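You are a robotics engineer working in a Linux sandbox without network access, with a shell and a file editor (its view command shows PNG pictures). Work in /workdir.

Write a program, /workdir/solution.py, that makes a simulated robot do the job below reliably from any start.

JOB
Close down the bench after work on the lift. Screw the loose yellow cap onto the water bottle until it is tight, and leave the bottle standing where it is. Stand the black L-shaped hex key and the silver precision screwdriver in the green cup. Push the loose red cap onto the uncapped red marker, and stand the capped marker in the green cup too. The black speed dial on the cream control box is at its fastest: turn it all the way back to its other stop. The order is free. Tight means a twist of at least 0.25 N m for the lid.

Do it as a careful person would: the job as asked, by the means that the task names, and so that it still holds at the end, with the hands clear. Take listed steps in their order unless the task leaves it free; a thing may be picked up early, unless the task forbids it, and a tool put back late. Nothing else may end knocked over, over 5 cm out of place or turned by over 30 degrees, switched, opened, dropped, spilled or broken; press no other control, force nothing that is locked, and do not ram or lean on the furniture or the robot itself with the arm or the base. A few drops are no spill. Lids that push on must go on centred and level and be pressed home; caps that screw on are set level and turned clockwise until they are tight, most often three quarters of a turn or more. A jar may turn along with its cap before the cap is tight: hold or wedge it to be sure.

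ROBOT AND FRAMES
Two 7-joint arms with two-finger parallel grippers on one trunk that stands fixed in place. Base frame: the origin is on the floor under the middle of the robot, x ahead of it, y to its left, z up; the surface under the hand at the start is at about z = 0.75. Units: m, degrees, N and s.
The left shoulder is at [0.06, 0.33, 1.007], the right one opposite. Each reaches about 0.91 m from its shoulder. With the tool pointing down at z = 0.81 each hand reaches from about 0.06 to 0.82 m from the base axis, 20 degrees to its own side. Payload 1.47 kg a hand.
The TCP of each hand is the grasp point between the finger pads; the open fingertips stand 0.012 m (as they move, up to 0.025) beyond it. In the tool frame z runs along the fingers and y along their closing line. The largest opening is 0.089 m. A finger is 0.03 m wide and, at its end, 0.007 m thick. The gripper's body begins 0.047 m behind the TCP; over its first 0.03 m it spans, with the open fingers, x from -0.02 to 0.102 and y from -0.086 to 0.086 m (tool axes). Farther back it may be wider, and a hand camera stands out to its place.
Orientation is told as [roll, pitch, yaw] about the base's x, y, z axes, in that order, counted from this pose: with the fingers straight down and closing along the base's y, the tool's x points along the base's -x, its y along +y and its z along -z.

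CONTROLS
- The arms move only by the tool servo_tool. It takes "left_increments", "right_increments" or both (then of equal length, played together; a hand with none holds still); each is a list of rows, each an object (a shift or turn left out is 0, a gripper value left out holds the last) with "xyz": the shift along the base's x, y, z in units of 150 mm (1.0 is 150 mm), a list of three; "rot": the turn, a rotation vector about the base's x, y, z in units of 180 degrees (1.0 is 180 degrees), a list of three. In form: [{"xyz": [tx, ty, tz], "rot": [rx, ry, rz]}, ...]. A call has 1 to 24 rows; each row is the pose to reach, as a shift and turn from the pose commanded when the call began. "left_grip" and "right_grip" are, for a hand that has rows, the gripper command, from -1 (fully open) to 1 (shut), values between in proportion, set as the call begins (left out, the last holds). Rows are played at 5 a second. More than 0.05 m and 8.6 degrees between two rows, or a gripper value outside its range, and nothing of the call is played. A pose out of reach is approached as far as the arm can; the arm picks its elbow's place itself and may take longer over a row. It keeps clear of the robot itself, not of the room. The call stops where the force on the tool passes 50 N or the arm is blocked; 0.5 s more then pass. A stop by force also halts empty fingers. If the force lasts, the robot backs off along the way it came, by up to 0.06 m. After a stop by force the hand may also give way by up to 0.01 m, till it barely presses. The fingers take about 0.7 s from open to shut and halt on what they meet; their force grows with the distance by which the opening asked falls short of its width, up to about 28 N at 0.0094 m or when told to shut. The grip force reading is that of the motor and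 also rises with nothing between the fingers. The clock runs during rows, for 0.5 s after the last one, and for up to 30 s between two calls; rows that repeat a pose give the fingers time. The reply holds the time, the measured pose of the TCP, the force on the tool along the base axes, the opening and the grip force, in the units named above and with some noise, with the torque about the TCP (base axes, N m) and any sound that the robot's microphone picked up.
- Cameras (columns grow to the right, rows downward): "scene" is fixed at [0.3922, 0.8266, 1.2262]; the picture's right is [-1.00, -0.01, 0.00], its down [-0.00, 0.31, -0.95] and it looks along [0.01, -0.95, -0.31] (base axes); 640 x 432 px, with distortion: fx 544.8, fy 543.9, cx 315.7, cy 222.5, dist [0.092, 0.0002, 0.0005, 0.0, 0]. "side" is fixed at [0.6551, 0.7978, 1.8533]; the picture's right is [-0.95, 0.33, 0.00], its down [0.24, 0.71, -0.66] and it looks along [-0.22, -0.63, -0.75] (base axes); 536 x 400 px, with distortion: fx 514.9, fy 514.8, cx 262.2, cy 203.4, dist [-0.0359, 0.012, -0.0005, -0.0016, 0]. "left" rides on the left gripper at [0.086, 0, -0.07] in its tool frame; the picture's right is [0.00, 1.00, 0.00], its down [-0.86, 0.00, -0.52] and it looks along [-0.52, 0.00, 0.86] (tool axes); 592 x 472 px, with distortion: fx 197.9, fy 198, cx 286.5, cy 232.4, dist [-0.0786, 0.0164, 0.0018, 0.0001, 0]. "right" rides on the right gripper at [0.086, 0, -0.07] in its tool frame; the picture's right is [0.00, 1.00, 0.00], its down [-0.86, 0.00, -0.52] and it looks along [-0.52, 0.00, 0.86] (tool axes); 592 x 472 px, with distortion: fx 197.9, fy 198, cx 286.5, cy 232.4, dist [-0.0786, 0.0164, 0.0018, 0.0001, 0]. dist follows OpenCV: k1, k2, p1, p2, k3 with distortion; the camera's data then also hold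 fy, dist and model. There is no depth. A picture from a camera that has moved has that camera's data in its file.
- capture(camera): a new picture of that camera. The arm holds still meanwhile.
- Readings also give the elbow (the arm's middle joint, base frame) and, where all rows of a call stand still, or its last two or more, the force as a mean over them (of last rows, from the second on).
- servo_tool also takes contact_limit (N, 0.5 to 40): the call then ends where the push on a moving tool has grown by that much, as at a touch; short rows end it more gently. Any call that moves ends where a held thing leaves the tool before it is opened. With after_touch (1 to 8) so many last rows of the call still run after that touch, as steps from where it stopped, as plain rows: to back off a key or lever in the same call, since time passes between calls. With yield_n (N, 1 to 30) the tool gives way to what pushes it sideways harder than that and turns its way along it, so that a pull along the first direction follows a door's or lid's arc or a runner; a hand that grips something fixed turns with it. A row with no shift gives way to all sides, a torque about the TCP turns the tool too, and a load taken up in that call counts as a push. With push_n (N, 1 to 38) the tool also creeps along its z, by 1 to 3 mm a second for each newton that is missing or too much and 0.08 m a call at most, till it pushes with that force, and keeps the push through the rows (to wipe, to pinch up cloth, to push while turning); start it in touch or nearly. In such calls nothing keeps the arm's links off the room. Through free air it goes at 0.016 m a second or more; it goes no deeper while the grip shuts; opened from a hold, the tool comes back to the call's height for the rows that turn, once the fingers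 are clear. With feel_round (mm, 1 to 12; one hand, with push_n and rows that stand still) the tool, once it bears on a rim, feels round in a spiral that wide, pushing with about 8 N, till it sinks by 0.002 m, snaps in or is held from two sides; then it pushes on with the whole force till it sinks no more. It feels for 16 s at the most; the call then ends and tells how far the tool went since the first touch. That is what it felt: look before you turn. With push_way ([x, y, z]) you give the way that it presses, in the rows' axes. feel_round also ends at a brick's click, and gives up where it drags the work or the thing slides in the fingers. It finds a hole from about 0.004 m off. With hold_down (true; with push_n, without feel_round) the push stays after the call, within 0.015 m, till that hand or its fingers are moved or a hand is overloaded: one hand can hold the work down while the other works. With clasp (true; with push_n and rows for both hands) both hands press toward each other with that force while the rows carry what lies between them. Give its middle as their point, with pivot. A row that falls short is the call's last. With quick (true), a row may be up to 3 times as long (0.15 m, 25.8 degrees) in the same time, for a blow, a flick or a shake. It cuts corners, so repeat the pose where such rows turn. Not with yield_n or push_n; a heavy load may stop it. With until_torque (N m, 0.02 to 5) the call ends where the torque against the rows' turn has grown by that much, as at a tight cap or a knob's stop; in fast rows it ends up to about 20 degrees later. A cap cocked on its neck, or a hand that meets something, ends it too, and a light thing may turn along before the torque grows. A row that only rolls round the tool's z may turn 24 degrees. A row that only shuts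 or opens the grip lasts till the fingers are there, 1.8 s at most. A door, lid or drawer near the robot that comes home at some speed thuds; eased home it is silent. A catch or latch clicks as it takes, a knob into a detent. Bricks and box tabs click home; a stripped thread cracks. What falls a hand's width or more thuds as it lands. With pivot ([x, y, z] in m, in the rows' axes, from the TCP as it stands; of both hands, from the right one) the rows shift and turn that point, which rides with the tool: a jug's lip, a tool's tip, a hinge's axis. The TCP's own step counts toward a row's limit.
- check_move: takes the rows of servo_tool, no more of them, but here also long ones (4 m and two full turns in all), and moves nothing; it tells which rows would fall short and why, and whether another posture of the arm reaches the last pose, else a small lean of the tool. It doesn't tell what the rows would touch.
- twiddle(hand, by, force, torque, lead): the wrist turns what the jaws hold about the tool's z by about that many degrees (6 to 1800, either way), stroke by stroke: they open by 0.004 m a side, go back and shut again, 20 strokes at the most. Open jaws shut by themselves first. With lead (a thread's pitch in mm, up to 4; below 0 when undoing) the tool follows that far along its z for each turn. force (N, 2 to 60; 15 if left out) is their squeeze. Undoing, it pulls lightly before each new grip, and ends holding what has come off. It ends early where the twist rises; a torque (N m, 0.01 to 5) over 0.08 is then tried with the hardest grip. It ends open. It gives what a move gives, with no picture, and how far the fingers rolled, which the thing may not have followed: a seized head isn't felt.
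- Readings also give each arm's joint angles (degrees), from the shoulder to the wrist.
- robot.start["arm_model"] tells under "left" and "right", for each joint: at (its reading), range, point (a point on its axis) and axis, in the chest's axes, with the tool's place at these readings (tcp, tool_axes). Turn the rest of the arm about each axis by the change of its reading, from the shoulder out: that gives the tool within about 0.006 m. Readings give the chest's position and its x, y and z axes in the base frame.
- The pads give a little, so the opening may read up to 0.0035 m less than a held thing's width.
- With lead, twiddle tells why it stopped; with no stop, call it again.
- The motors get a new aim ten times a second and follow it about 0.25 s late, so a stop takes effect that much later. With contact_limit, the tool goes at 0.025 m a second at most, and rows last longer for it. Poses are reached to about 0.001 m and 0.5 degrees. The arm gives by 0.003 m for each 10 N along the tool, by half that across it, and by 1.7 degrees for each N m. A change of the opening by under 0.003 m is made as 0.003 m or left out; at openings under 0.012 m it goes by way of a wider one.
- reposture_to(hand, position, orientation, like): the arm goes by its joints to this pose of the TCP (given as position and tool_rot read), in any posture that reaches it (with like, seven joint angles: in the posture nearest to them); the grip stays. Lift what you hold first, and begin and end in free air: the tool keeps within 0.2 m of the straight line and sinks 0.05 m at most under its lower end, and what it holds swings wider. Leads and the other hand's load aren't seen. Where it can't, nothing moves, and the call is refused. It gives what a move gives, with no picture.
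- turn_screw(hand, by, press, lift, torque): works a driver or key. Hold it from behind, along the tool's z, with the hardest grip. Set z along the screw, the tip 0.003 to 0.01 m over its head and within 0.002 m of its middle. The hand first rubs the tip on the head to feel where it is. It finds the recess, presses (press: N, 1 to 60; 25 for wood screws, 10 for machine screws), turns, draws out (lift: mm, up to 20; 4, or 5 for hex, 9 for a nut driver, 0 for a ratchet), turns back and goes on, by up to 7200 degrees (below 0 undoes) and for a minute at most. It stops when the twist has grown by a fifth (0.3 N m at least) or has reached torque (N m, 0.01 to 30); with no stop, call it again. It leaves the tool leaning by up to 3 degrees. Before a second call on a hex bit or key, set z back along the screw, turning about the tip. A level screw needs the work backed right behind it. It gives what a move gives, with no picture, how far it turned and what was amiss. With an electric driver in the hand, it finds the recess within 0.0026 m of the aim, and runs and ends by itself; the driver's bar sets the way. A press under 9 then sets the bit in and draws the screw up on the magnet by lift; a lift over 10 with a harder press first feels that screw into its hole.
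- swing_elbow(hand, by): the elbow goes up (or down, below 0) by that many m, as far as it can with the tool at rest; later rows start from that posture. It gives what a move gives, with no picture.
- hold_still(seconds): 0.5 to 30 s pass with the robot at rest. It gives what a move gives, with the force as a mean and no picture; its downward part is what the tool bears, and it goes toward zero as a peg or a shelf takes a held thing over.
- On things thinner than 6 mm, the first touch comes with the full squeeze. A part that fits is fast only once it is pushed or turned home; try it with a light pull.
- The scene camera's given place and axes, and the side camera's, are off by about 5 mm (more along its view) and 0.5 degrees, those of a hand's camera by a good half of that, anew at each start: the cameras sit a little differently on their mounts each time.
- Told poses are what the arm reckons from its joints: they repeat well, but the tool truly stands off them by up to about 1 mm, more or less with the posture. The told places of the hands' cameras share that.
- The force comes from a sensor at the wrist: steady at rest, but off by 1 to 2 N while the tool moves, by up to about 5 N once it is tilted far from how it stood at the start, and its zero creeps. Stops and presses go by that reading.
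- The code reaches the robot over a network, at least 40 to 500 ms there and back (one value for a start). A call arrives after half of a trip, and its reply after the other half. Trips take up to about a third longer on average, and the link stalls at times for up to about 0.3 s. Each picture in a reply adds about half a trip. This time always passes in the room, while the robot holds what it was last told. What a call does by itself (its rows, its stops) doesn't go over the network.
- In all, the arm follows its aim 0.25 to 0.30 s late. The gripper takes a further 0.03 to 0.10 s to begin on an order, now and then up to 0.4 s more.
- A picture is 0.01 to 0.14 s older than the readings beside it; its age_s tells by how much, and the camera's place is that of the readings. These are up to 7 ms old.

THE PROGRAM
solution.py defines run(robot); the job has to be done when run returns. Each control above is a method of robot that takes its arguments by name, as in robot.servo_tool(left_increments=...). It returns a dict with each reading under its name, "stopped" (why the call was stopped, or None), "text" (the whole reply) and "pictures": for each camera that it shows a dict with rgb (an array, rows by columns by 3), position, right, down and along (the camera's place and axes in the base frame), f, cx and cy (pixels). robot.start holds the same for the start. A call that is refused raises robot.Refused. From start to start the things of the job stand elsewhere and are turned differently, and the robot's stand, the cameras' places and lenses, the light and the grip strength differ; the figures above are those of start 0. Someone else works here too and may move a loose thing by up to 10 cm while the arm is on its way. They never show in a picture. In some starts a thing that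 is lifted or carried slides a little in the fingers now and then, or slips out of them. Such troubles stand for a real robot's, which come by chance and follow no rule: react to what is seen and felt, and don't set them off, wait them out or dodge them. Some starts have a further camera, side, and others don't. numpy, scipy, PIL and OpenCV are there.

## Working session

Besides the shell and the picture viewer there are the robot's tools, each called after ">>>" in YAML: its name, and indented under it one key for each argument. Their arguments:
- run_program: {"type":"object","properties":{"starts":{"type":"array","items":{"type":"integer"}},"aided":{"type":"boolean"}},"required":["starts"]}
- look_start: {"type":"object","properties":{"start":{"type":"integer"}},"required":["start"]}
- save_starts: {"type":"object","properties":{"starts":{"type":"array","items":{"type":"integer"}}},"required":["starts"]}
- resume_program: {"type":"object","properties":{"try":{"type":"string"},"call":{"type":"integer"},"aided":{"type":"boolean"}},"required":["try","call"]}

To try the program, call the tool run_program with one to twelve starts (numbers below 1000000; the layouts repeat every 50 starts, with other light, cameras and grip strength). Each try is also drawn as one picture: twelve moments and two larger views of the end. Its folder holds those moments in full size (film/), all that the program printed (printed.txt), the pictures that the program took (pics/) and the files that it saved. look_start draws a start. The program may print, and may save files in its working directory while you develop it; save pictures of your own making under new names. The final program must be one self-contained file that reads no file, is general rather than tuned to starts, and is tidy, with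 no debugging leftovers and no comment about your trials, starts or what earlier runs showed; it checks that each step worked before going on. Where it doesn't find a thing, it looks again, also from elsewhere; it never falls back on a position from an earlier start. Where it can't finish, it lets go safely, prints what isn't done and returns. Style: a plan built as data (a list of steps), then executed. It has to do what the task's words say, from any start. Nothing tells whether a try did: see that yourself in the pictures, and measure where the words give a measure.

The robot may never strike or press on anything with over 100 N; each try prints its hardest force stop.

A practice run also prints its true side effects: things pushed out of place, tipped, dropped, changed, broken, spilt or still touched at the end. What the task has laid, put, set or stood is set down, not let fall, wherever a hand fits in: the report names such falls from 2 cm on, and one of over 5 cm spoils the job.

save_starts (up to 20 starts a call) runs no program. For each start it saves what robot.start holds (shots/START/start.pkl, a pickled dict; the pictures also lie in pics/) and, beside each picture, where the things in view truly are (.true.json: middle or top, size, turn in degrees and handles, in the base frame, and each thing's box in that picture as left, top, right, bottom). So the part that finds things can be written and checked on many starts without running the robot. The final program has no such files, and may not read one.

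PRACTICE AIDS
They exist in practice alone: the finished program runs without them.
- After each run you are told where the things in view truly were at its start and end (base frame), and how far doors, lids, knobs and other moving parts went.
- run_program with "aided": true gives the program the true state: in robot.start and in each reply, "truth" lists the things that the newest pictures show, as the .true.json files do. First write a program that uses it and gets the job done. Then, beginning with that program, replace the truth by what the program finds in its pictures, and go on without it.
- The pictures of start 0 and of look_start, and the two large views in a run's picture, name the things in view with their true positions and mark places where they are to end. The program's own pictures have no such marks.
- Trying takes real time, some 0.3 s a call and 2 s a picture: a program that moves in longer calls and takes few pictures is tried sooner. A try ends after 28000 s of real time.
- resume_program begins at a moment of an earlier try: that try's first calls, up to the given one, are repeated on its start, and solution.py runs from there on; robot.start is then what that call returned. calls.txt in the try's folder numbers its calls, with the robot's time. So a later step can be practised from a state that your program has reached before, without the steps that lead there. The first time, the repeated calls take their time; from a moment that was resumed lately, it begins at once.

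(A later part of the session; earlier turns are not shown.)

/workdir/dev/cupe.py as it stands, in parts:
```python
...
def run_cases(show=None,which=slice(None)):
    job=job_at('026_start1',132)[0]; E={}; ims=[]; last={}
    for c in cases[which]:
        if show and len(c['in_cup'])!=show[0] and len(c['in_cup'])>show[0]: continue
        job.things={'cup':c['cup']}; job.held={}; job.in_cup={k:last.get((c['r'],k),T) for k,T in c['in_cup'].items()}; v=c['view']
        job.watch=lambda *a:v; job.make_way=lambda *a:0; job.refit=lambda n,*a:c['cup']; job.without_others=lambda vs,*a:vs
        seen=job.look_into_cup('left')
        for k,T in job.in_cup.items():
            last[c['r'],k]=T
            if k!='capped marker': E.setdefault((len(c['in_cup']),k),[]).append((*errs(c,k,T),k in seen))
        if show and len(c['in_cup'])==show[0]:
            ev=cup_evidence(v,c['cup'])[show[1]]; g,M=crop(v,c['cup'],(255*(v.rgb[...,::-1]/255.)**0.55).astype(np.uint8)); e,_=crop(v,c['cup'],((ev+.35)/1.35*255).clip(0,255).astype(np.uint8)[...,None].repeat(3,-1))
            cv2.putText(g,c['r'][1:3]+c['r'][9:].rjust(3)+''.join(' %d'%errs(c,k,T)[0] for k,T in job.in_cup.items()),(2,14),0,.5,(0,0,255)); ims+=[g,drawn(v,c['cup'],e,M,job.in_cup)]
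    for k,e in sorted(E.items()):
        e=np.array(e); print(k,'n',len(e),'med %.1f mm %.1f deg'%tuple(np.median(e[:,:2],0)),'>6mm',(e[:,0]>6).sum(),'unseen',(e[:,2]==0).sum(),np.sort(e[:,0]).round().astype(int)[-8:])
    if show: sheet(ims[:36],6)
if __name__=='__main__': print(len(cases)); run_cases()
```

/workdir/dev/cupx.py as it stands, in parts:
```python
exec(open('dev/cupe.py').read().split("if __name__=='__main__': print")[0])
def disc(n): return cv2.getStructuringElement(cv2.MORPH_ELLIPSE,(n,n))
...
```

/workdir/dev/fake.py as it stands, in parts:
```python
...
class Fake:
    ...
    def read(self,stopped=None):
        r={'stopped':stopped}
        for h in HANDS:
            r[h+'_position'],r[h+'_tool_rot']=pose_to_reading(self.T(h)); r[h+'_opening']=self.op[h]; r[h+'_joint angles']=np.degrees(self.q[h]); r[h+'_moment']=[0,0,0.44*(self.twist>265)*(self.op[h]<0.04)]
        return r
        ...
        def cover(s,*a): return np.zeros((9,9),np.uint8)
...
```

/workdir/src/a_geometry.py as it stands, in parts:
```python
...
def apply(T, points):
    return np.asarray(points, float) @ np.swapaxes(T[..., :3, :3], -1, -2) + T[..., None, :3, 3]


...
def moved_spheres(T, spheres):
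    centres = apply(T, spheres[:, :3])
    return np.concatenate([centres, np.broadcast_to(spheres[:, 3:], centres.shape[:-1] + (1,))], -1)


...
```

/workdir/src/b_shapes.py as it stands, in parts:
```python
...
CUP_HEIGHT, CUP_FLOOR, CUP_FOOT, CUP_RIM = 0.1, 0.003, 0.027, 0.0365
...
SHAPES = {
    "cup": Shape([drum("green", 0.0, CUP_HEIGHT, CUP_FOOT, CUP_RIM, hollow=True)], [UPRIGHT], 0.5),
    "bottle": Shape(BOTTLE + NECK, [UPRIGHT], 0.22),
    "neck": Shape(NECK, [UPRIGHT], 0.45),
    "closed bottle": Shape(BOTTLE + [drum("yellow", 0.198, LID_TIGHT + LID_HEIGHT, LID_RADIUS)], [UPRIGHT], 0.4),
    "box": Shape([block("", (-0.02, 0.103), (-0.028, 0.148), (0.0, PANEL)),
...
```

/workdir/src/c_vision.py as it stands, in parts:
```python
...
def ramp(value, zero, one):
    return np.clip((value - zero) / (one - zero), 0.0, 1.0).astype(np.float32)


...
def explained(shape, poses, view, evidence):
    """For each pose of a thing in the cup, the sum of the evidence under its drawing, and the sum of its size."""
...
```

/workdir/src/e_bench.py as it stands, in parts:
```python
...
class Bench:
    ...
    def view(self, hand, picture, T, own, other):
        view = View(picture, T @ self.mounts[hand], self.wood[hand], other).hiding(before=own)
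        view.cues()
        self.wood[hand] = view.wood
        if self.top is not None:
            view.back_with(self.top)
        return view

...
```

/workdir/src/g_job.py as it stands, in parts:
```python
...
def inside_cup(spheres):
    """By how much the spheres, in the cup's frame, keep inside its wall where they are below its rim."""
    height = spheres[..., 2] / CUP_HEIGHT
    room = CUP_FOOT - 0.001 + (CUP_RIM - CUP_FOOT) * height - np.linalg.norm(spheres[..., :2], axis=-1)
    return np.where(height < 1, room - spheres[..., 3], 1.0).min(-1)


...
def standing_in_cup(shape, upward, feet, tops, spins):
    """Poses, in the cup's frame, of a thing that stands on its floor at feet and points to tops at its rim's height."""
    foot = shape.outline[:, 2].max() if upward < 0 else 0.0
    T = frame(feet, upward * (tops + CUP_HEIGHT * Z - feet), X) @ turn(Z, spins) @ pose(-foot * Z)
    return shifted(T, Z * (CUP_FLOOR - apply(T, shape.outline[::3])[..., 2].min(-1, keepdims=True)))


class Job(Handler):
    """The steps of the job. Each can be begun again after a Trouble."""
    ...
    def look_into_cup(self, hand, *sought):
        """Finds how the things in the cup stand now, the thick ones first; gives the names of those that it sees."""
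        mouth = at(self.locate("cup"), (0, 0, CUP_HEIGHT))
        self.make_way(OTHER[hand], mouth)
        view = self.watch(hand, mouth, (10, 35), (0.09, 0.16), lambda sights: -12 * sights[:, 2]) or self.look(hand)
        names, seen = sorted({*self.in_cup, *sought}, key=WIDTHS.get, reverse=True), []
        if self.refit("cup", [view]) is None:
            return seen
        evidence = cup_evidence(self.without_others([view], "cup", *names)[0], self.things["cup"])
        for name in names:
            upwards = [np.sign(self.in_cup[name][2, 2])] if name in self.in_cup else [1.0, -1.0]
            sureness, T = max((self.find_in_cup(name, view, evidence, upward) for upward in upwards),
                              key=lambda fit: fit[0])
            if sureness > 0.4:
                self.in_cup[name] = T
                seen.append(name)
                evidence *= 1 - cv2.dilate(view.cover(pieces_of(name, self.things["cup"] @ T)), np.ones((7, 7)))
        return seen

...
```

View /workdir/dev/m.png

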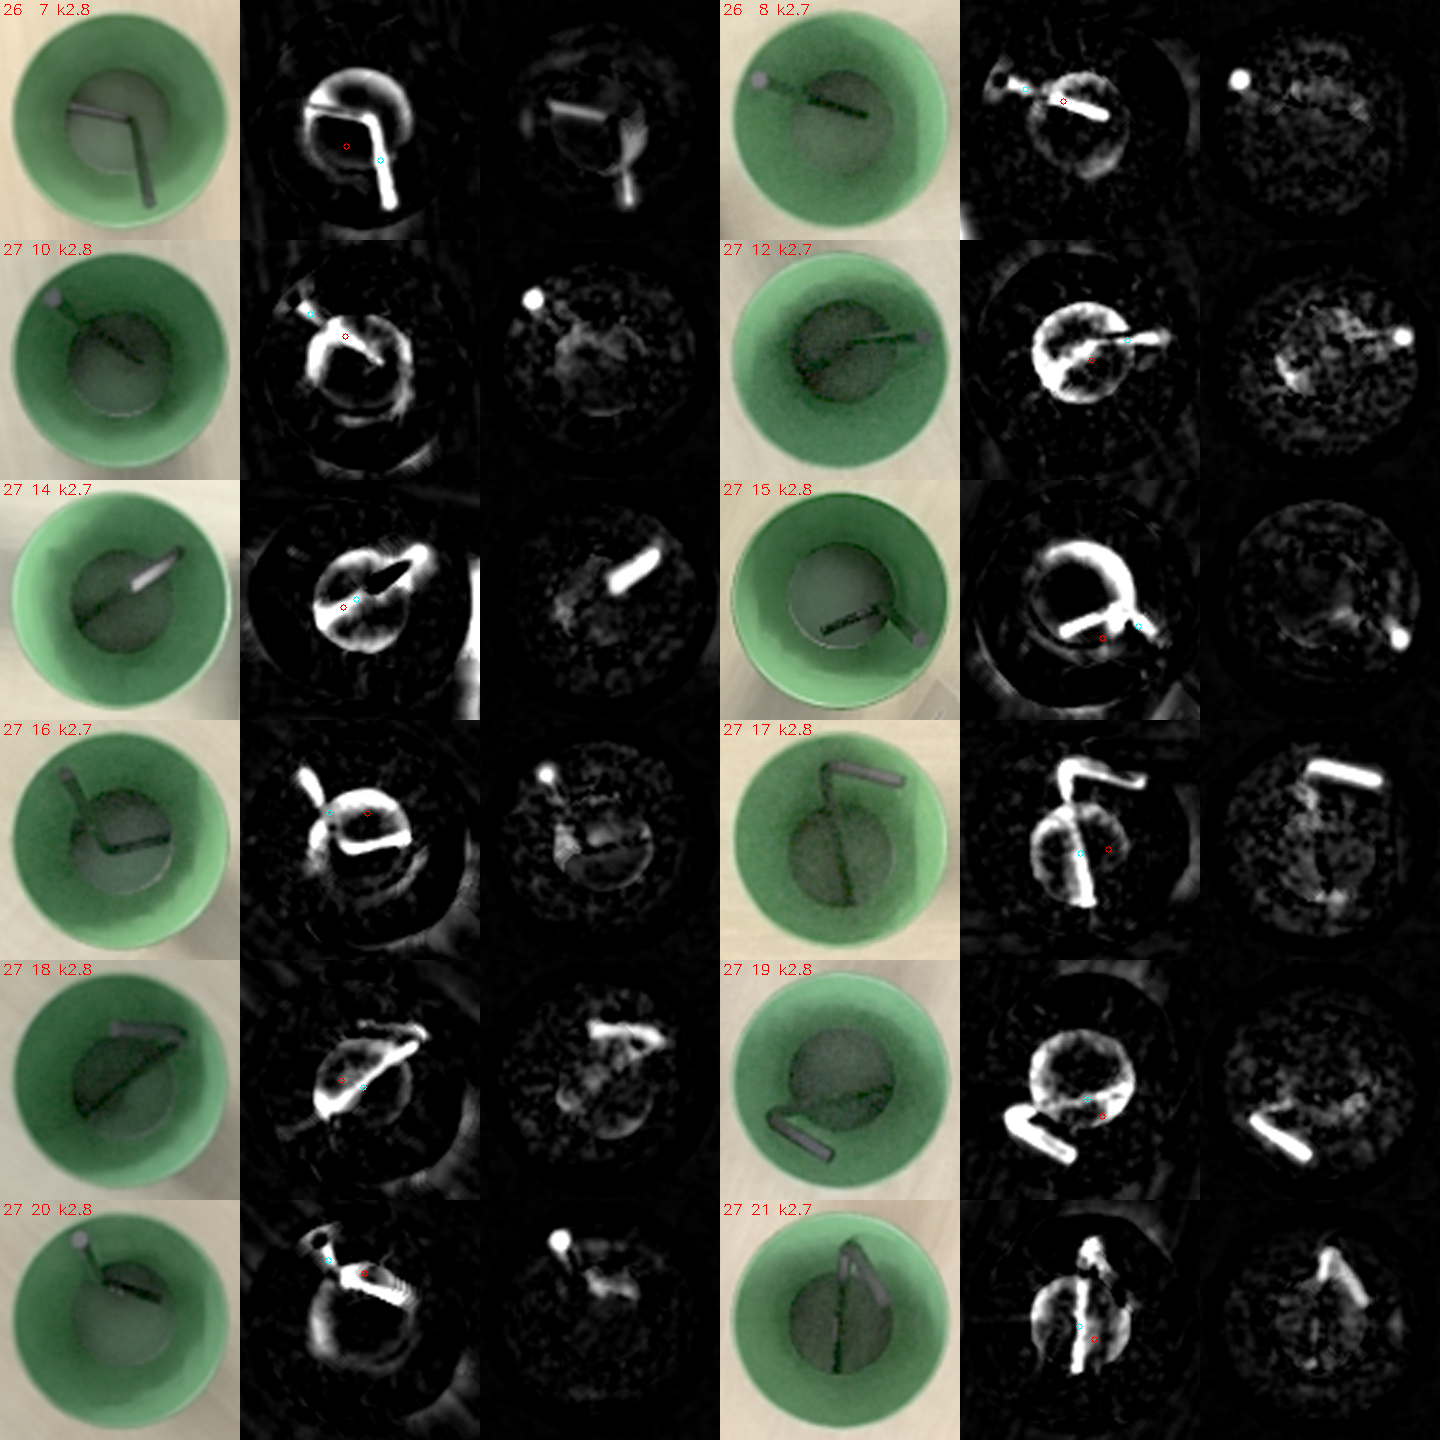

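```bash
cd /workdir && cat > dev/cupn.py <<'EOF'
exec(open('dev/cupe.py').read().split("if __name__=='__main__': print")[0])
P=dict(ring=0.68,r0=.07,r1=.2,c0=.1,c1=.25,neg=.35,prior=0.,touch=.005,b0=.15,b1=.35,N=3000,base=100)
for a in sys.argv[1:]:
    if '=' in a: k,v=a.split('='); P[k]=float(v)
def disc(n): return cv2.getStructuringElement(cv2.MORPH_ELLIPSE,(n,n))
def cup_evidence(view, cup):
    cues, wall = view.cues(), SHAPES["cup"].outline
    def inside(level, scale): return view.cover([apply(cup, wall[(wall[:, 2] > 0) == level] * (scale, scale, 1))])
    whole, mouth = view.cover([apply(cup, wall * (1.1, 1.1, 1))]), inside(True, 0.94)
    floor, middle = inside(False, 1.12), inside(False, P['ring'])
    r, g, b = np.moveaxis(np.log(cv2.GaussianBlur(view.rgb.astype(np.float32), (0, 0), 0.9) + 6), 2, 0)
    darker, paler = (cv2.morphologyEx(layer, cv2.MORPH_BLACKHAT, disc(13)) for layer in (g, g - (r + b) / 2))
    brighter = cv2.morphologyEx(g, cv2.MORPH_TOPHAT, disc(21))
    plain = 1 - floor + middle
    thing = np.max([ramp(darker, P['r0'], P['r1']) * plain, ramp(paler, P['c0'], P['c1']), (1 - cues["green"]) * (1 - floor), ramp(brighter, P['b0'], P['b1'])], 0)
    thing = np.where(mouth, thing, cues["clutter"]) * (1 - cv2.dilate(cues["red"], np.ones((5, 5))))
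    trusted = view.seen & (mouth | (1 - whole) & view.backed)
    neg = P['neg'] * (plain | (darker < P['r0']))
    return np.array([((1 + neg) * thing - neg) * trusted, (2 * cues["red"] - 1) * view.seen])
def find_in_cup(self, name, view, evidence, upward):
        shape, cup = SHAPES[name], self.things["cup"]
        limits = np.array([CUP_FOOT, CUP_FOOT, CUP_RIM, CUP_RIM, 180.0])
        tried = self.random.uniform(-limits, limits, (int(P['N']*10), 5))
        tried[::20, 2:4] = tried[::20, :2]
        for spread in (0.2, 0.12, 0.07, 0.04, 0.02):
            feet, tops = (np.pad(tried[:, k:k + 2], ((0, 0), (0, 1))) for k in (0, 2))
            poses = standing_in_cup(shape, upward, feet, tops, tried[:, 4])
            spheres = moved_spheres(poses, shape.spheres[::2])
            room = inside_cup(spheres)
            upper = inside_cup(np.where(spheres[..., 2:3] > 0.05, spheres, 1.0))
            stable = (upper < P['touch']) | (abs(poses[:, 2, 2]) > 0.998) & (name != "key")
            fits = np.flatnonzero(stable & (room > -0.003))[:int(P['N'])]
            gains, sizes = explained(shape, cup @ poses[fits], view, evidence)
            moved = np.linalg.norm(spheres[fits] - moved_spheres(self.in_cup[name], shape.spheres[::2]), axis=-1).mean(-1)
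            best = np.argsort(-gains + P['prior'] * 1000 * np.minimum(moved, 0.015))[:12]
            kept = tried[fits[best]]
            tried = np.concatenate([kept, self.random.normal(np.repeat(kept, 40, 0), spread * limits)])
        return gains[best[0]] / (sizes[best[0]] + P['base']), poses[fits[best[0]]]
Job.find_in_cup=find_in_cup
if 'show' in P: run_cases((int(P['show']),0),slice(12,None))
else: run_cases()
EOF
(python dev/cupn.py > /tmp/a.txt & python dev/cupn.py show=2 > /tmp/b.txt; wait; cat /tmp/a.txt)
```

```text
(1, 'key') n 22 med 8.6 mm 16.9 deg >6mm 12 unseen 0 [14 15 15 15 16 16 17 18]
(2, 'key') n 22 med 12.2 mm 16.9 deg >6mm 14 unseen 0 [14 14 16 16 20 21 22 37]
(2, 'screwdriver') n 21 med 4.0 mm 17.2 deg >6mm 5 unseen 0 [ 4  5  6  6  7  8  8 15]
(3, 'key') n 22 med 20.5 mm 14.2 deg >6mm 20 unseen 1 [23 23 25 28 31 35 40 45]
(3, 'screwdriver') n 22 med 5.9 mm 12.6 deg >6mm 10 unseen 1 [ 7  7  7  8  8  9  9 32]
```

View /workdir/dev/m.png

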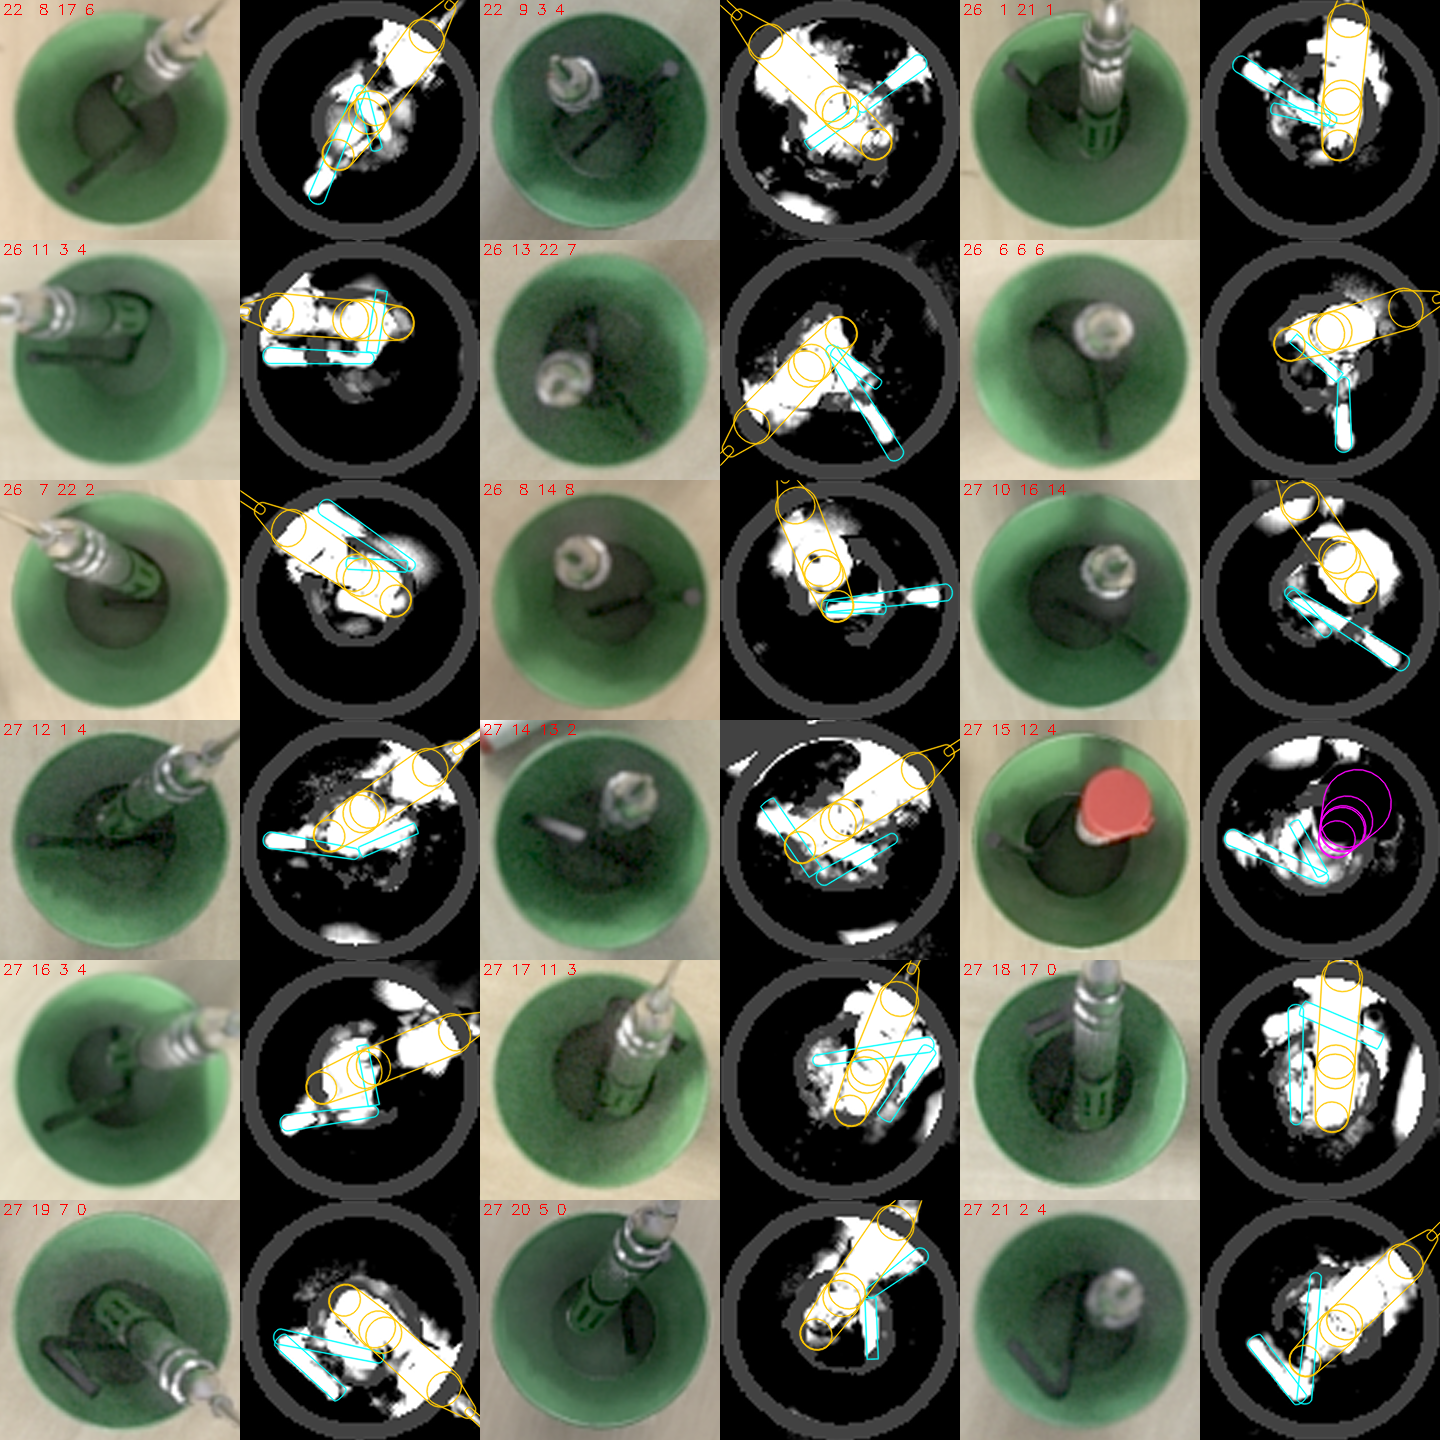

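```bash
cd /workdir && python - <<'EOF'
s=open('dev/cupn.py').read()
i=s.index('    r, g, b = np.moveaxis'); j=s.index('def find_in_cup')
s=s[:i]+'''    r, g, b = np.moveaxis(np.log(cv2.GaussianBlur(view.rgb.astype(np.float32), (0, 0), 0.9) + 6), 2, 0)
    pale = ramp(r - np.median(r[mouth > 0]), P['b0'], P['b1']) * (1 - P['gw'] * cues["green"])
    glare = cv2.dilate((pale > 0.5).astype(np.uint8), disc(3))
    dull = np.where(glare, np.median(g[floor > 0]), g)
    darker, greyer = (cv2.morphologyEx(layer, cv2.MORPH_BLACKHAT, disc(int(P['k']))) for layer in (dull, g - (r + b) / 2))
    dark = np.maximum(ramp(darker, P['r0'], P['r1']) * (1 - glare), ramp(greyer, P['c0'], P['c1']))
    unclear = floor - middle
    dark = (1 + P['neg']) * dark - P['neg']
    dark = np.where(unclear & (dark > 0), dark * P['un'], dark)
    pale = np.where(mouth, pale, cues["clutter"])
    pale = ((1 + P['neg2']) * pale - P['neg2'] * (1 - P['fl'] * floor)) * (1 - cv2.dilate(cues["red"], np.ones((5, 5))))
    trusted = view.seen & (mouth | (1 - whole) & view.backed)
    return np.array([dark * mouth * view.seen * (1 - cv2.dilate(cues["red"], np.ones((5, 5)))), (2 * cues["red"] - 1) * view.seen, pale * trusted])
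'''+s[j:]
s=s.replace("b0=.15,b1=.35","b0=.2,b1=.6,gw=.7,un=.2,neg2=.35,fl=.8,k=11").replace("view, evidence)\n            moved","view, evidence[[0 if name=='key' else 2,1]])\n            moved").replace("run_cases((int(P['show']),0)","run_cases((int(P['show']),int(P.get('layer',0)))")
open('dev/cupn.py','w').write(s)
EOF
(python dev/cupn.py > /tmp/a.txt & python dev/cupn.py show=2 > /tmp/b.txt; wait; cat /tmp/a.txt)
```

```text
(1, 'key') n 22 med 2.5 mm 4.5 deg >6mm 5 unseen 0 [ 3  3  4  6 15 16 17 17]
(2, 'key') n 22 med 2.9 mm 8.9 deg >6mm 6 unseen 1 [ 4  4  6 15 15 16 17 19]
(2, 'screwdriver') n 21 med 3.8 mm 3.5 deg >6mm 7 unseen 0 [ 5  6  7  8  8  8  8 11]
(3, 'key') n 22 med 10.0 mm 9.9 deg >6mm 12 unseen 3 [14 16 18 19 20 20 23 28]
(3, 'screwdriver') n 22 med 3.1 mm 3.3 deg >6mm 6 unseen 1 [ 4  5  6  7  8  9  9 13]
```

View /workdir/dev/m.png

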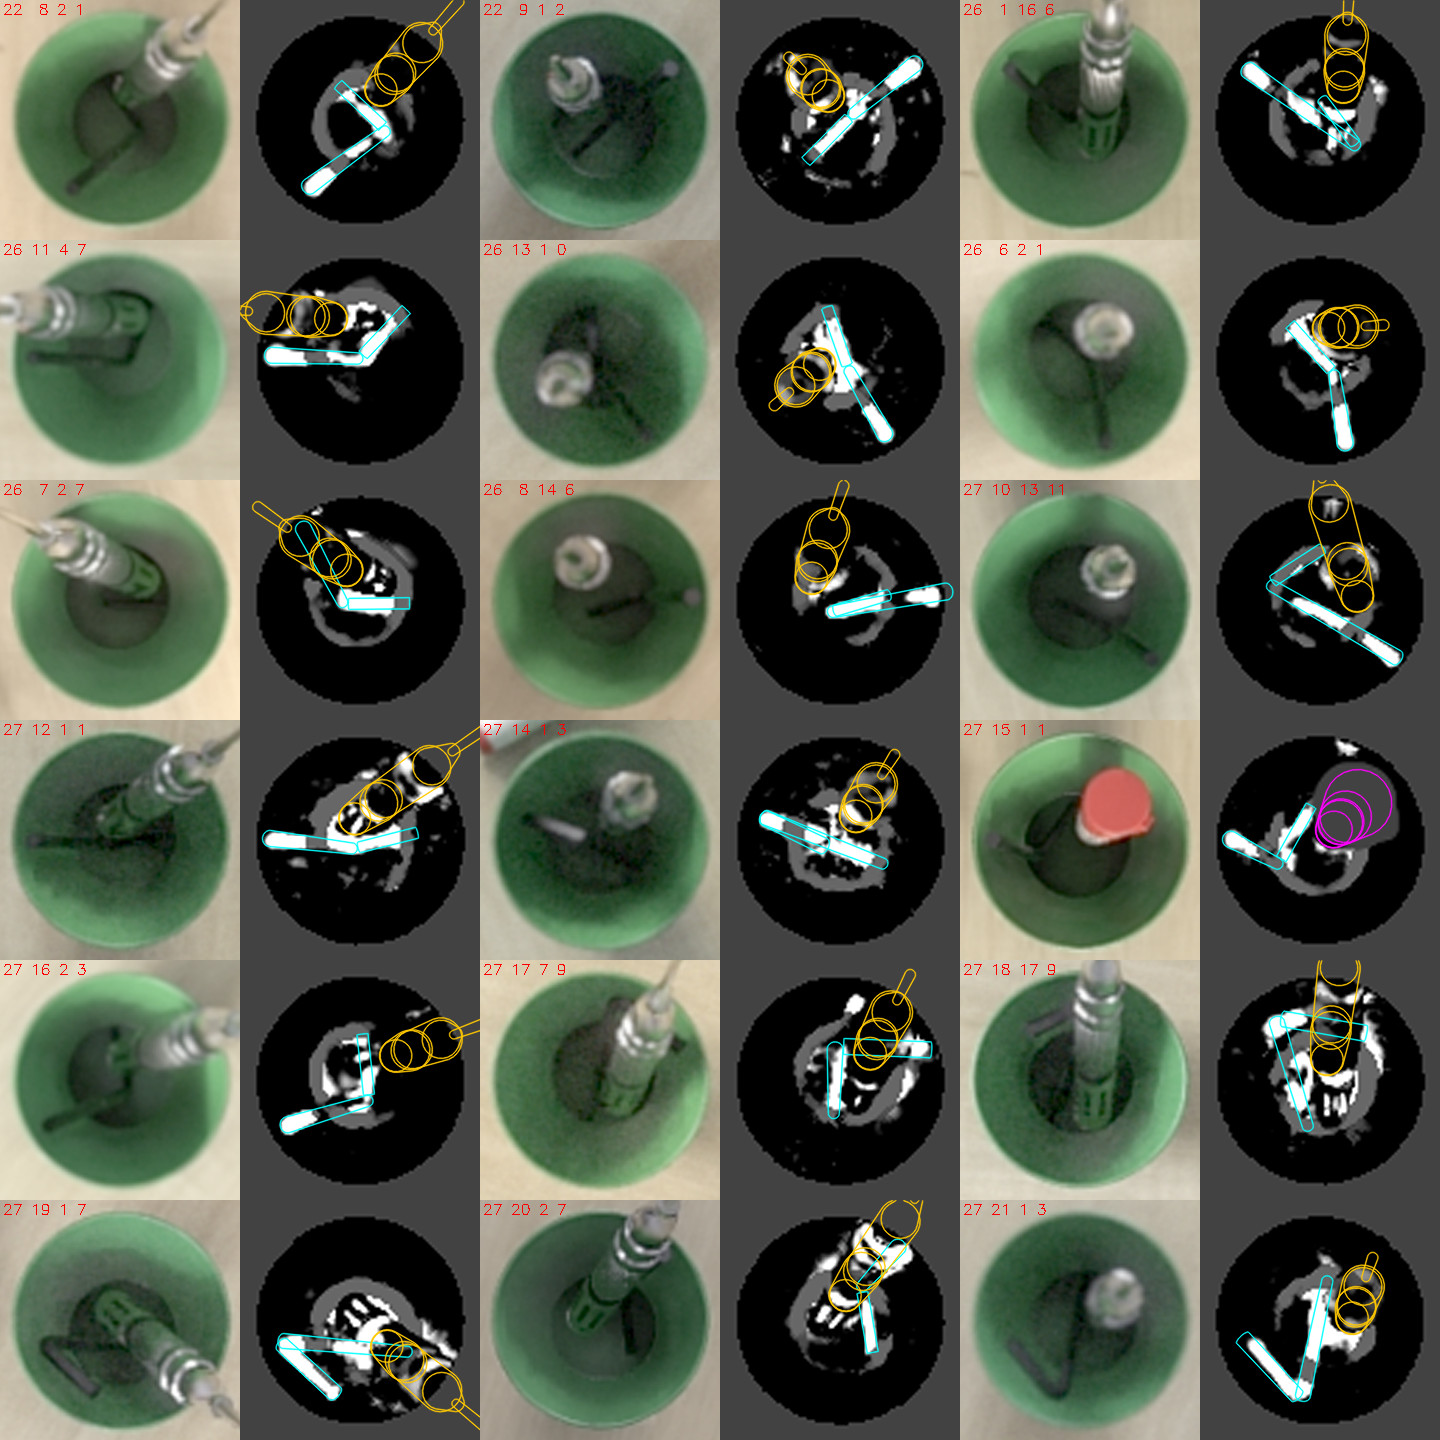

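```bash
cd /workdir && python - <<'EOF'
s=open('dev/cupn.py').read()
s=s.replace('''    unclear = floor - middle
''','''    unclear = floor - middle
    busy = ramp(cv2.blur(cv2.morphologyEx(g, cv2.MORPH_GRADIENT, disc(3)), (5, 5)), P['t0'], P['t1'])
    pale = np.maximum(pale, P['tx'] * busy * (1 - P['tu'] * unclear))
''').replace("k=11","k=11,t0=.12,t1=.3,tx=0.,tu=.5").replace("else: run_cases()","else: cases=[c for c in cases if len(c['in_cup'])<3]; print(sys.argv[1:]); run_cases()")
open('dev/cupn.py','w').write(s)
s=open('dev/cupe.py').read()
s=s.replace("""'>6mm',(e[:,0]>6).sum()""","""'mean %.1f'%np.minimum(e[:,0],14).mean(),'>6mm',(e[:,0]>6).sum()""").replace(",np.sort(e[:,0]).round().astype(int)[-8:]","")
open('dev/cupe.py','w').write(s)
EOF
export OMP_NUM_THREADS=1; printf '%s\n' "tx=0" "tx=.5" "tx=.8" "tx=.8 t0=.07 t1=.2" "tx=.8 gw=1" "tx=.8 neg2=.6" "tx=.8 prior=1" "tx=.8 prior=3" "tx=.8 neg=.6" "tx=.8 N=6000" "tx=.8 un=.5" "tx=.8 r0=.04 r1=.15" | xargs -P2 -I{} sh -c 'python dev/cupn.py {} | tr "\n" "|" | sed "s/ n 2[0-9] med//g; s/ deg//g"; echo'
```

```text
['tx=.5']|(1, 'key') 2.2 mm 5.6 mean 4.6 >6mm 4 unseen 0|(2, 'key') 3.3 mm 9.9 mean 6.6 >6mm 9 unseen 4|(2, 'screwdriver') 3.4 mm 10.9 mean 4.3 >6mm 3 unseen 0|
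['tx=0']|(1, 'key') 2.2 mm 5.6 mean 4.6 >6mm 4 unseen 0|(2, 'key') 2.9 mm 11.3 mean 5.3 >6mm 6 unseen 1|(2, 'screwdriver') 3.7 mm 3.8 mean 4.9 >6mm 7 unseen 0|
['tx=.8', 't0=.07', 't1=.2']|(1, 'key') 2.2 mm 5.6 mean 4.6 >6mm 4 unseen 0|(2, 'key') 4.9 mm 9.6 mean 6.6 >6mm 10 unseen 5|(2, 'screwdriver') 4.6 mm 18.7 mean 4.9 >6mm 3 unseen 0|
['tx=.8']|(1, 'key') 2.2 mm 5.6 mean 4.6 >6mm 4 unseen 0|(2, 'key') 3.3 mm 6.8 mean 6.4 >6mm 9 unseen 3|(2, 'screwdriver') 4.1 mm 15.5 mean 4.9 >6mm 4 unseen 0|
['tx=.8', 'gw=1']|(1, 'key') 2.2 mm 5.6 mean 4.1 >6mm 3 unseen 0|(2, 'key') 3.5 mm 8.6 mean 6.6 >6mm 10 unseen 4|(2, 'screwdriver') 4.3 mm 17.4 mean 5.0 >6mm 6 unseen 0|
['tx=.8', 'neg2=.6']|(1, 'key') 2.2 mm 5.6 mean 4.6 >6mm 4 unseen 0|(2, 'key') 4.0 mm 12.0 mean 7.0 >6mm 10 unseen 4|(2, 'screwdriver') 3.4 mm 12.0 mean 4.0 >6mm 3 unseen 0|
['tx=.8', 'prior=1']|(1, 'key') 2.2 mm 5.4 mean 4.4 >6mm 4 unseen 0|(2, 'key') 3.0 mm 7.8 mean 6.8 >6mm 9 unseen 4|(2, 'screwdriver') 3.8 mm 15.5 mean 4.7 >6mm 4 unseen 0|
['tx=.8', 'prior=3']|(1, 'key') 2.2 mm 5.8 mean 4.3 >6mm 4 unseen 0|(2, 'key') 2.1 mm 8.2 mean 5.4 >6mm 7 unseen 4|(2, 'screwdriver') 4.4 mm 15.1 mean 5.0 >6mm 5 unseen 0|
['tx=.8', 'neg=.6']|(1, 'key') 2.2 mm 3.9 mean 2.7 >6mm 1 unseen 0|(2, 'key') 3.0 mm 3.8 mean 4.6 >6mm 5 unseen 9|(2, 'screwdriver') 4.1 mm 15.5 mean 4.9 >6mm 4 unseen 0|
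['tx=.8', 'N=6000']|(1, 'key') 2.4 mm 5.2 mean 4.3 >6mm 4 unseen 0|(2, 'key') 4.2 mm 8.4 mean 6.1 >6mm 7 unseen 4|(2, 'screwdriver') 4.1 mm 16.5 mean 4.8 >6mm 4 unseen 0|
['tx=.8', 'un=.5']|(1, 'key') 2.2 mm 6.0 mean 4.2 >6mm 4 unseen 0|(2, 'key') 5.8 mm 9.2 mean 7.2 >6mm 11 unseen 3|(2, 'screwdriver') 4.1 mm 15.5 mean 4.9 >6mm 4 unseen 0|
['tx=.8', 'r0=.04', 'r1=.15']|(1, 'key') 2.4 mm 4.4 mean 3.9 >6mm 3 unseen 0|(2, 'key') 9.1 mm 9.8 mean 8.1 >6mm 13 unseen 3|(2, 'screwdriver') 4.1 mm 15.5 mean 4.9 >6mm 4 unseen 0|
```

```bash
cd /workdir && sed -i 's/if sureness > 0.4:/if sureness > 0.25:/' src/g_job.py && export OMP_NUM_THREADS=1; printf '%s\n' "tx=.35 neg=.6 neg2=.6" "tx=.35 neg=.6 neg2=.6 prior=2" "tx=.5 neg=.9 neg2=.9 prior=2" "tx=.5 neg=.7 neg2=.6 prior=2 r0=.05 r1=.16" "tx=.5 neg=.7 neg2=.6 prior=2 fl=.5" "tx=.5 neg=.7 neg2=.6 prior=2 gw=1" "tx=.5 neg=.7 neg2=.6 prior=2 b0=.35 b1=.8" "tx=0 neg=.7 neg2=.6 prior=2 fl=1" "tx=.5 neg=.7 neg2=.6 prior=2 tu=1" "tx=.5 neg=.7 neg2=.6 prior=2 t0=.2 t1=.4"  | xargs -P2 -I{} sh -c 'python dev/cupn.py {} | tr "\n" "|" | sed "s/ n 2[0-9] med//g; s/ deg//g; s/[(),'"\\'"']//g"; echo'
```

```text
[tx=.35 neg=.6 neg2=.6 prior=2]|1 key 2.3 mm 4.6 mean 2.9 >6mm 1 unseen 0|2 key 2.3 mm 5.3 mean 3.9 >6mm 4 unseen 0|2 screwdriver 2.0 mm 3.5 mean 2.6 >6mm 2 unseen 0|
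[tx=.35 neg=.6 neg2=.6]|1 key 2.2 mm 3.9 mean 2.7 >6mm 1 unseen 0|2 key 3.4 mm 11.9 mean 6.4 >6mm 8 unseen 0|2 screwdriver 2.2 mm 4.3 mean 2.8 >6mm 2 unseen 0|
[tx=.5 neg=.9 neg2=.9 prior=2]|1 key 2.1 mm 4.6 mean 2.4 >6mm 1 unseen 0|2 key 1.9 mm 3.2 mean 3.4 >6mm 3 unseen 0|2 screwdriver 2.3 mm 3.5 mean 2.5 >6mm 1 unseen 0|
[tx=.5 neg=.7 neg2=.6 prior=2 r0=.05 r1=.16]|1 key 2.6 mm 4.2 mean 3.4 >6mm 2 unseen 0|2 key 2.5 mm 8.0 mean 5.0 >6mm 5 unseen 1|2 screwdriver 1.8 mm 4.6 mean 2.3 >6mm 1 unseen 0|
[tx=.5 neg=.7 neg2=.6 prior=2 fl=.5]|1 key 2.6 mm 5.5 mean 3.3 >6mm 2 unseen 0|2 key 2.7 mm 5.8 mean 4.5 >6mm 5 unseen 0|2 screwdriver 2.4 mm 3.5 mean 2.8 >6mm 2 unseen 0|
[tx=.5 neg=.7 neg2=.6 prior=2 gw=1]|1 key 2.6 mm 5.5 mean 3.3 >6mm 2 unseen 0|2 key 1.9 mm 7.6 mean 4.2 >6mm 4 unseen 1|2 screwdriver 1.7 mm 4.5 mean 2.5 >6mm 1 unseen 0|
[tx=.5 neg=.7 neg2=.6 prior=2 b0=.35 b1=.8]|1 key 2.6 mm 5.5 mean 3.4 >6mm 2 unseen 0|2 key 2.7 mm 4.9 mean 4.9 >6mm 5 unseen 1|2 screwdriver 1.6 mm 3.9 mean 2.4 >6mm 1 unseen 0|
[tx=0 neg=.7 neg2=.6 prior=2 fl=1]|1 key 2.6 mm 5.5 mean 3.3 >6mm 2 unseen 0|2 key 2.3 mm 7.7 mean 4.4 >6mm 5 unseen 0|2 screwdriver 2.4 mm 3.3 mean 3.2 >6mm 4 unseen 0|
[tx=.5 neg=.7 neg2=.6 prior=2 t0=.2 t1=.4]|1 key 2.6 mm 5.5 mean 3.3 >6mm 2 unseen 0|2 key 2.4 mm 5.3 mean 4.3 >6mm 4 unseen 0|2 screwdriver 2.4 mm 3.4 mean 2.8 >6mm 2 unseen 0|
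[tx=.5 neg=.7 neg2=.6 prior=2 tu=1]|1 key 2.6 mm 5.5 mean 3.3 >6mm 2 unseen 0|2 key 2.3 mm 6.4 mean 4.5 >6mm 5 unseen 1|2 screwdriver 2.0 mm 3.6 mean 2.5 >6mm 1 unseen 0|
```

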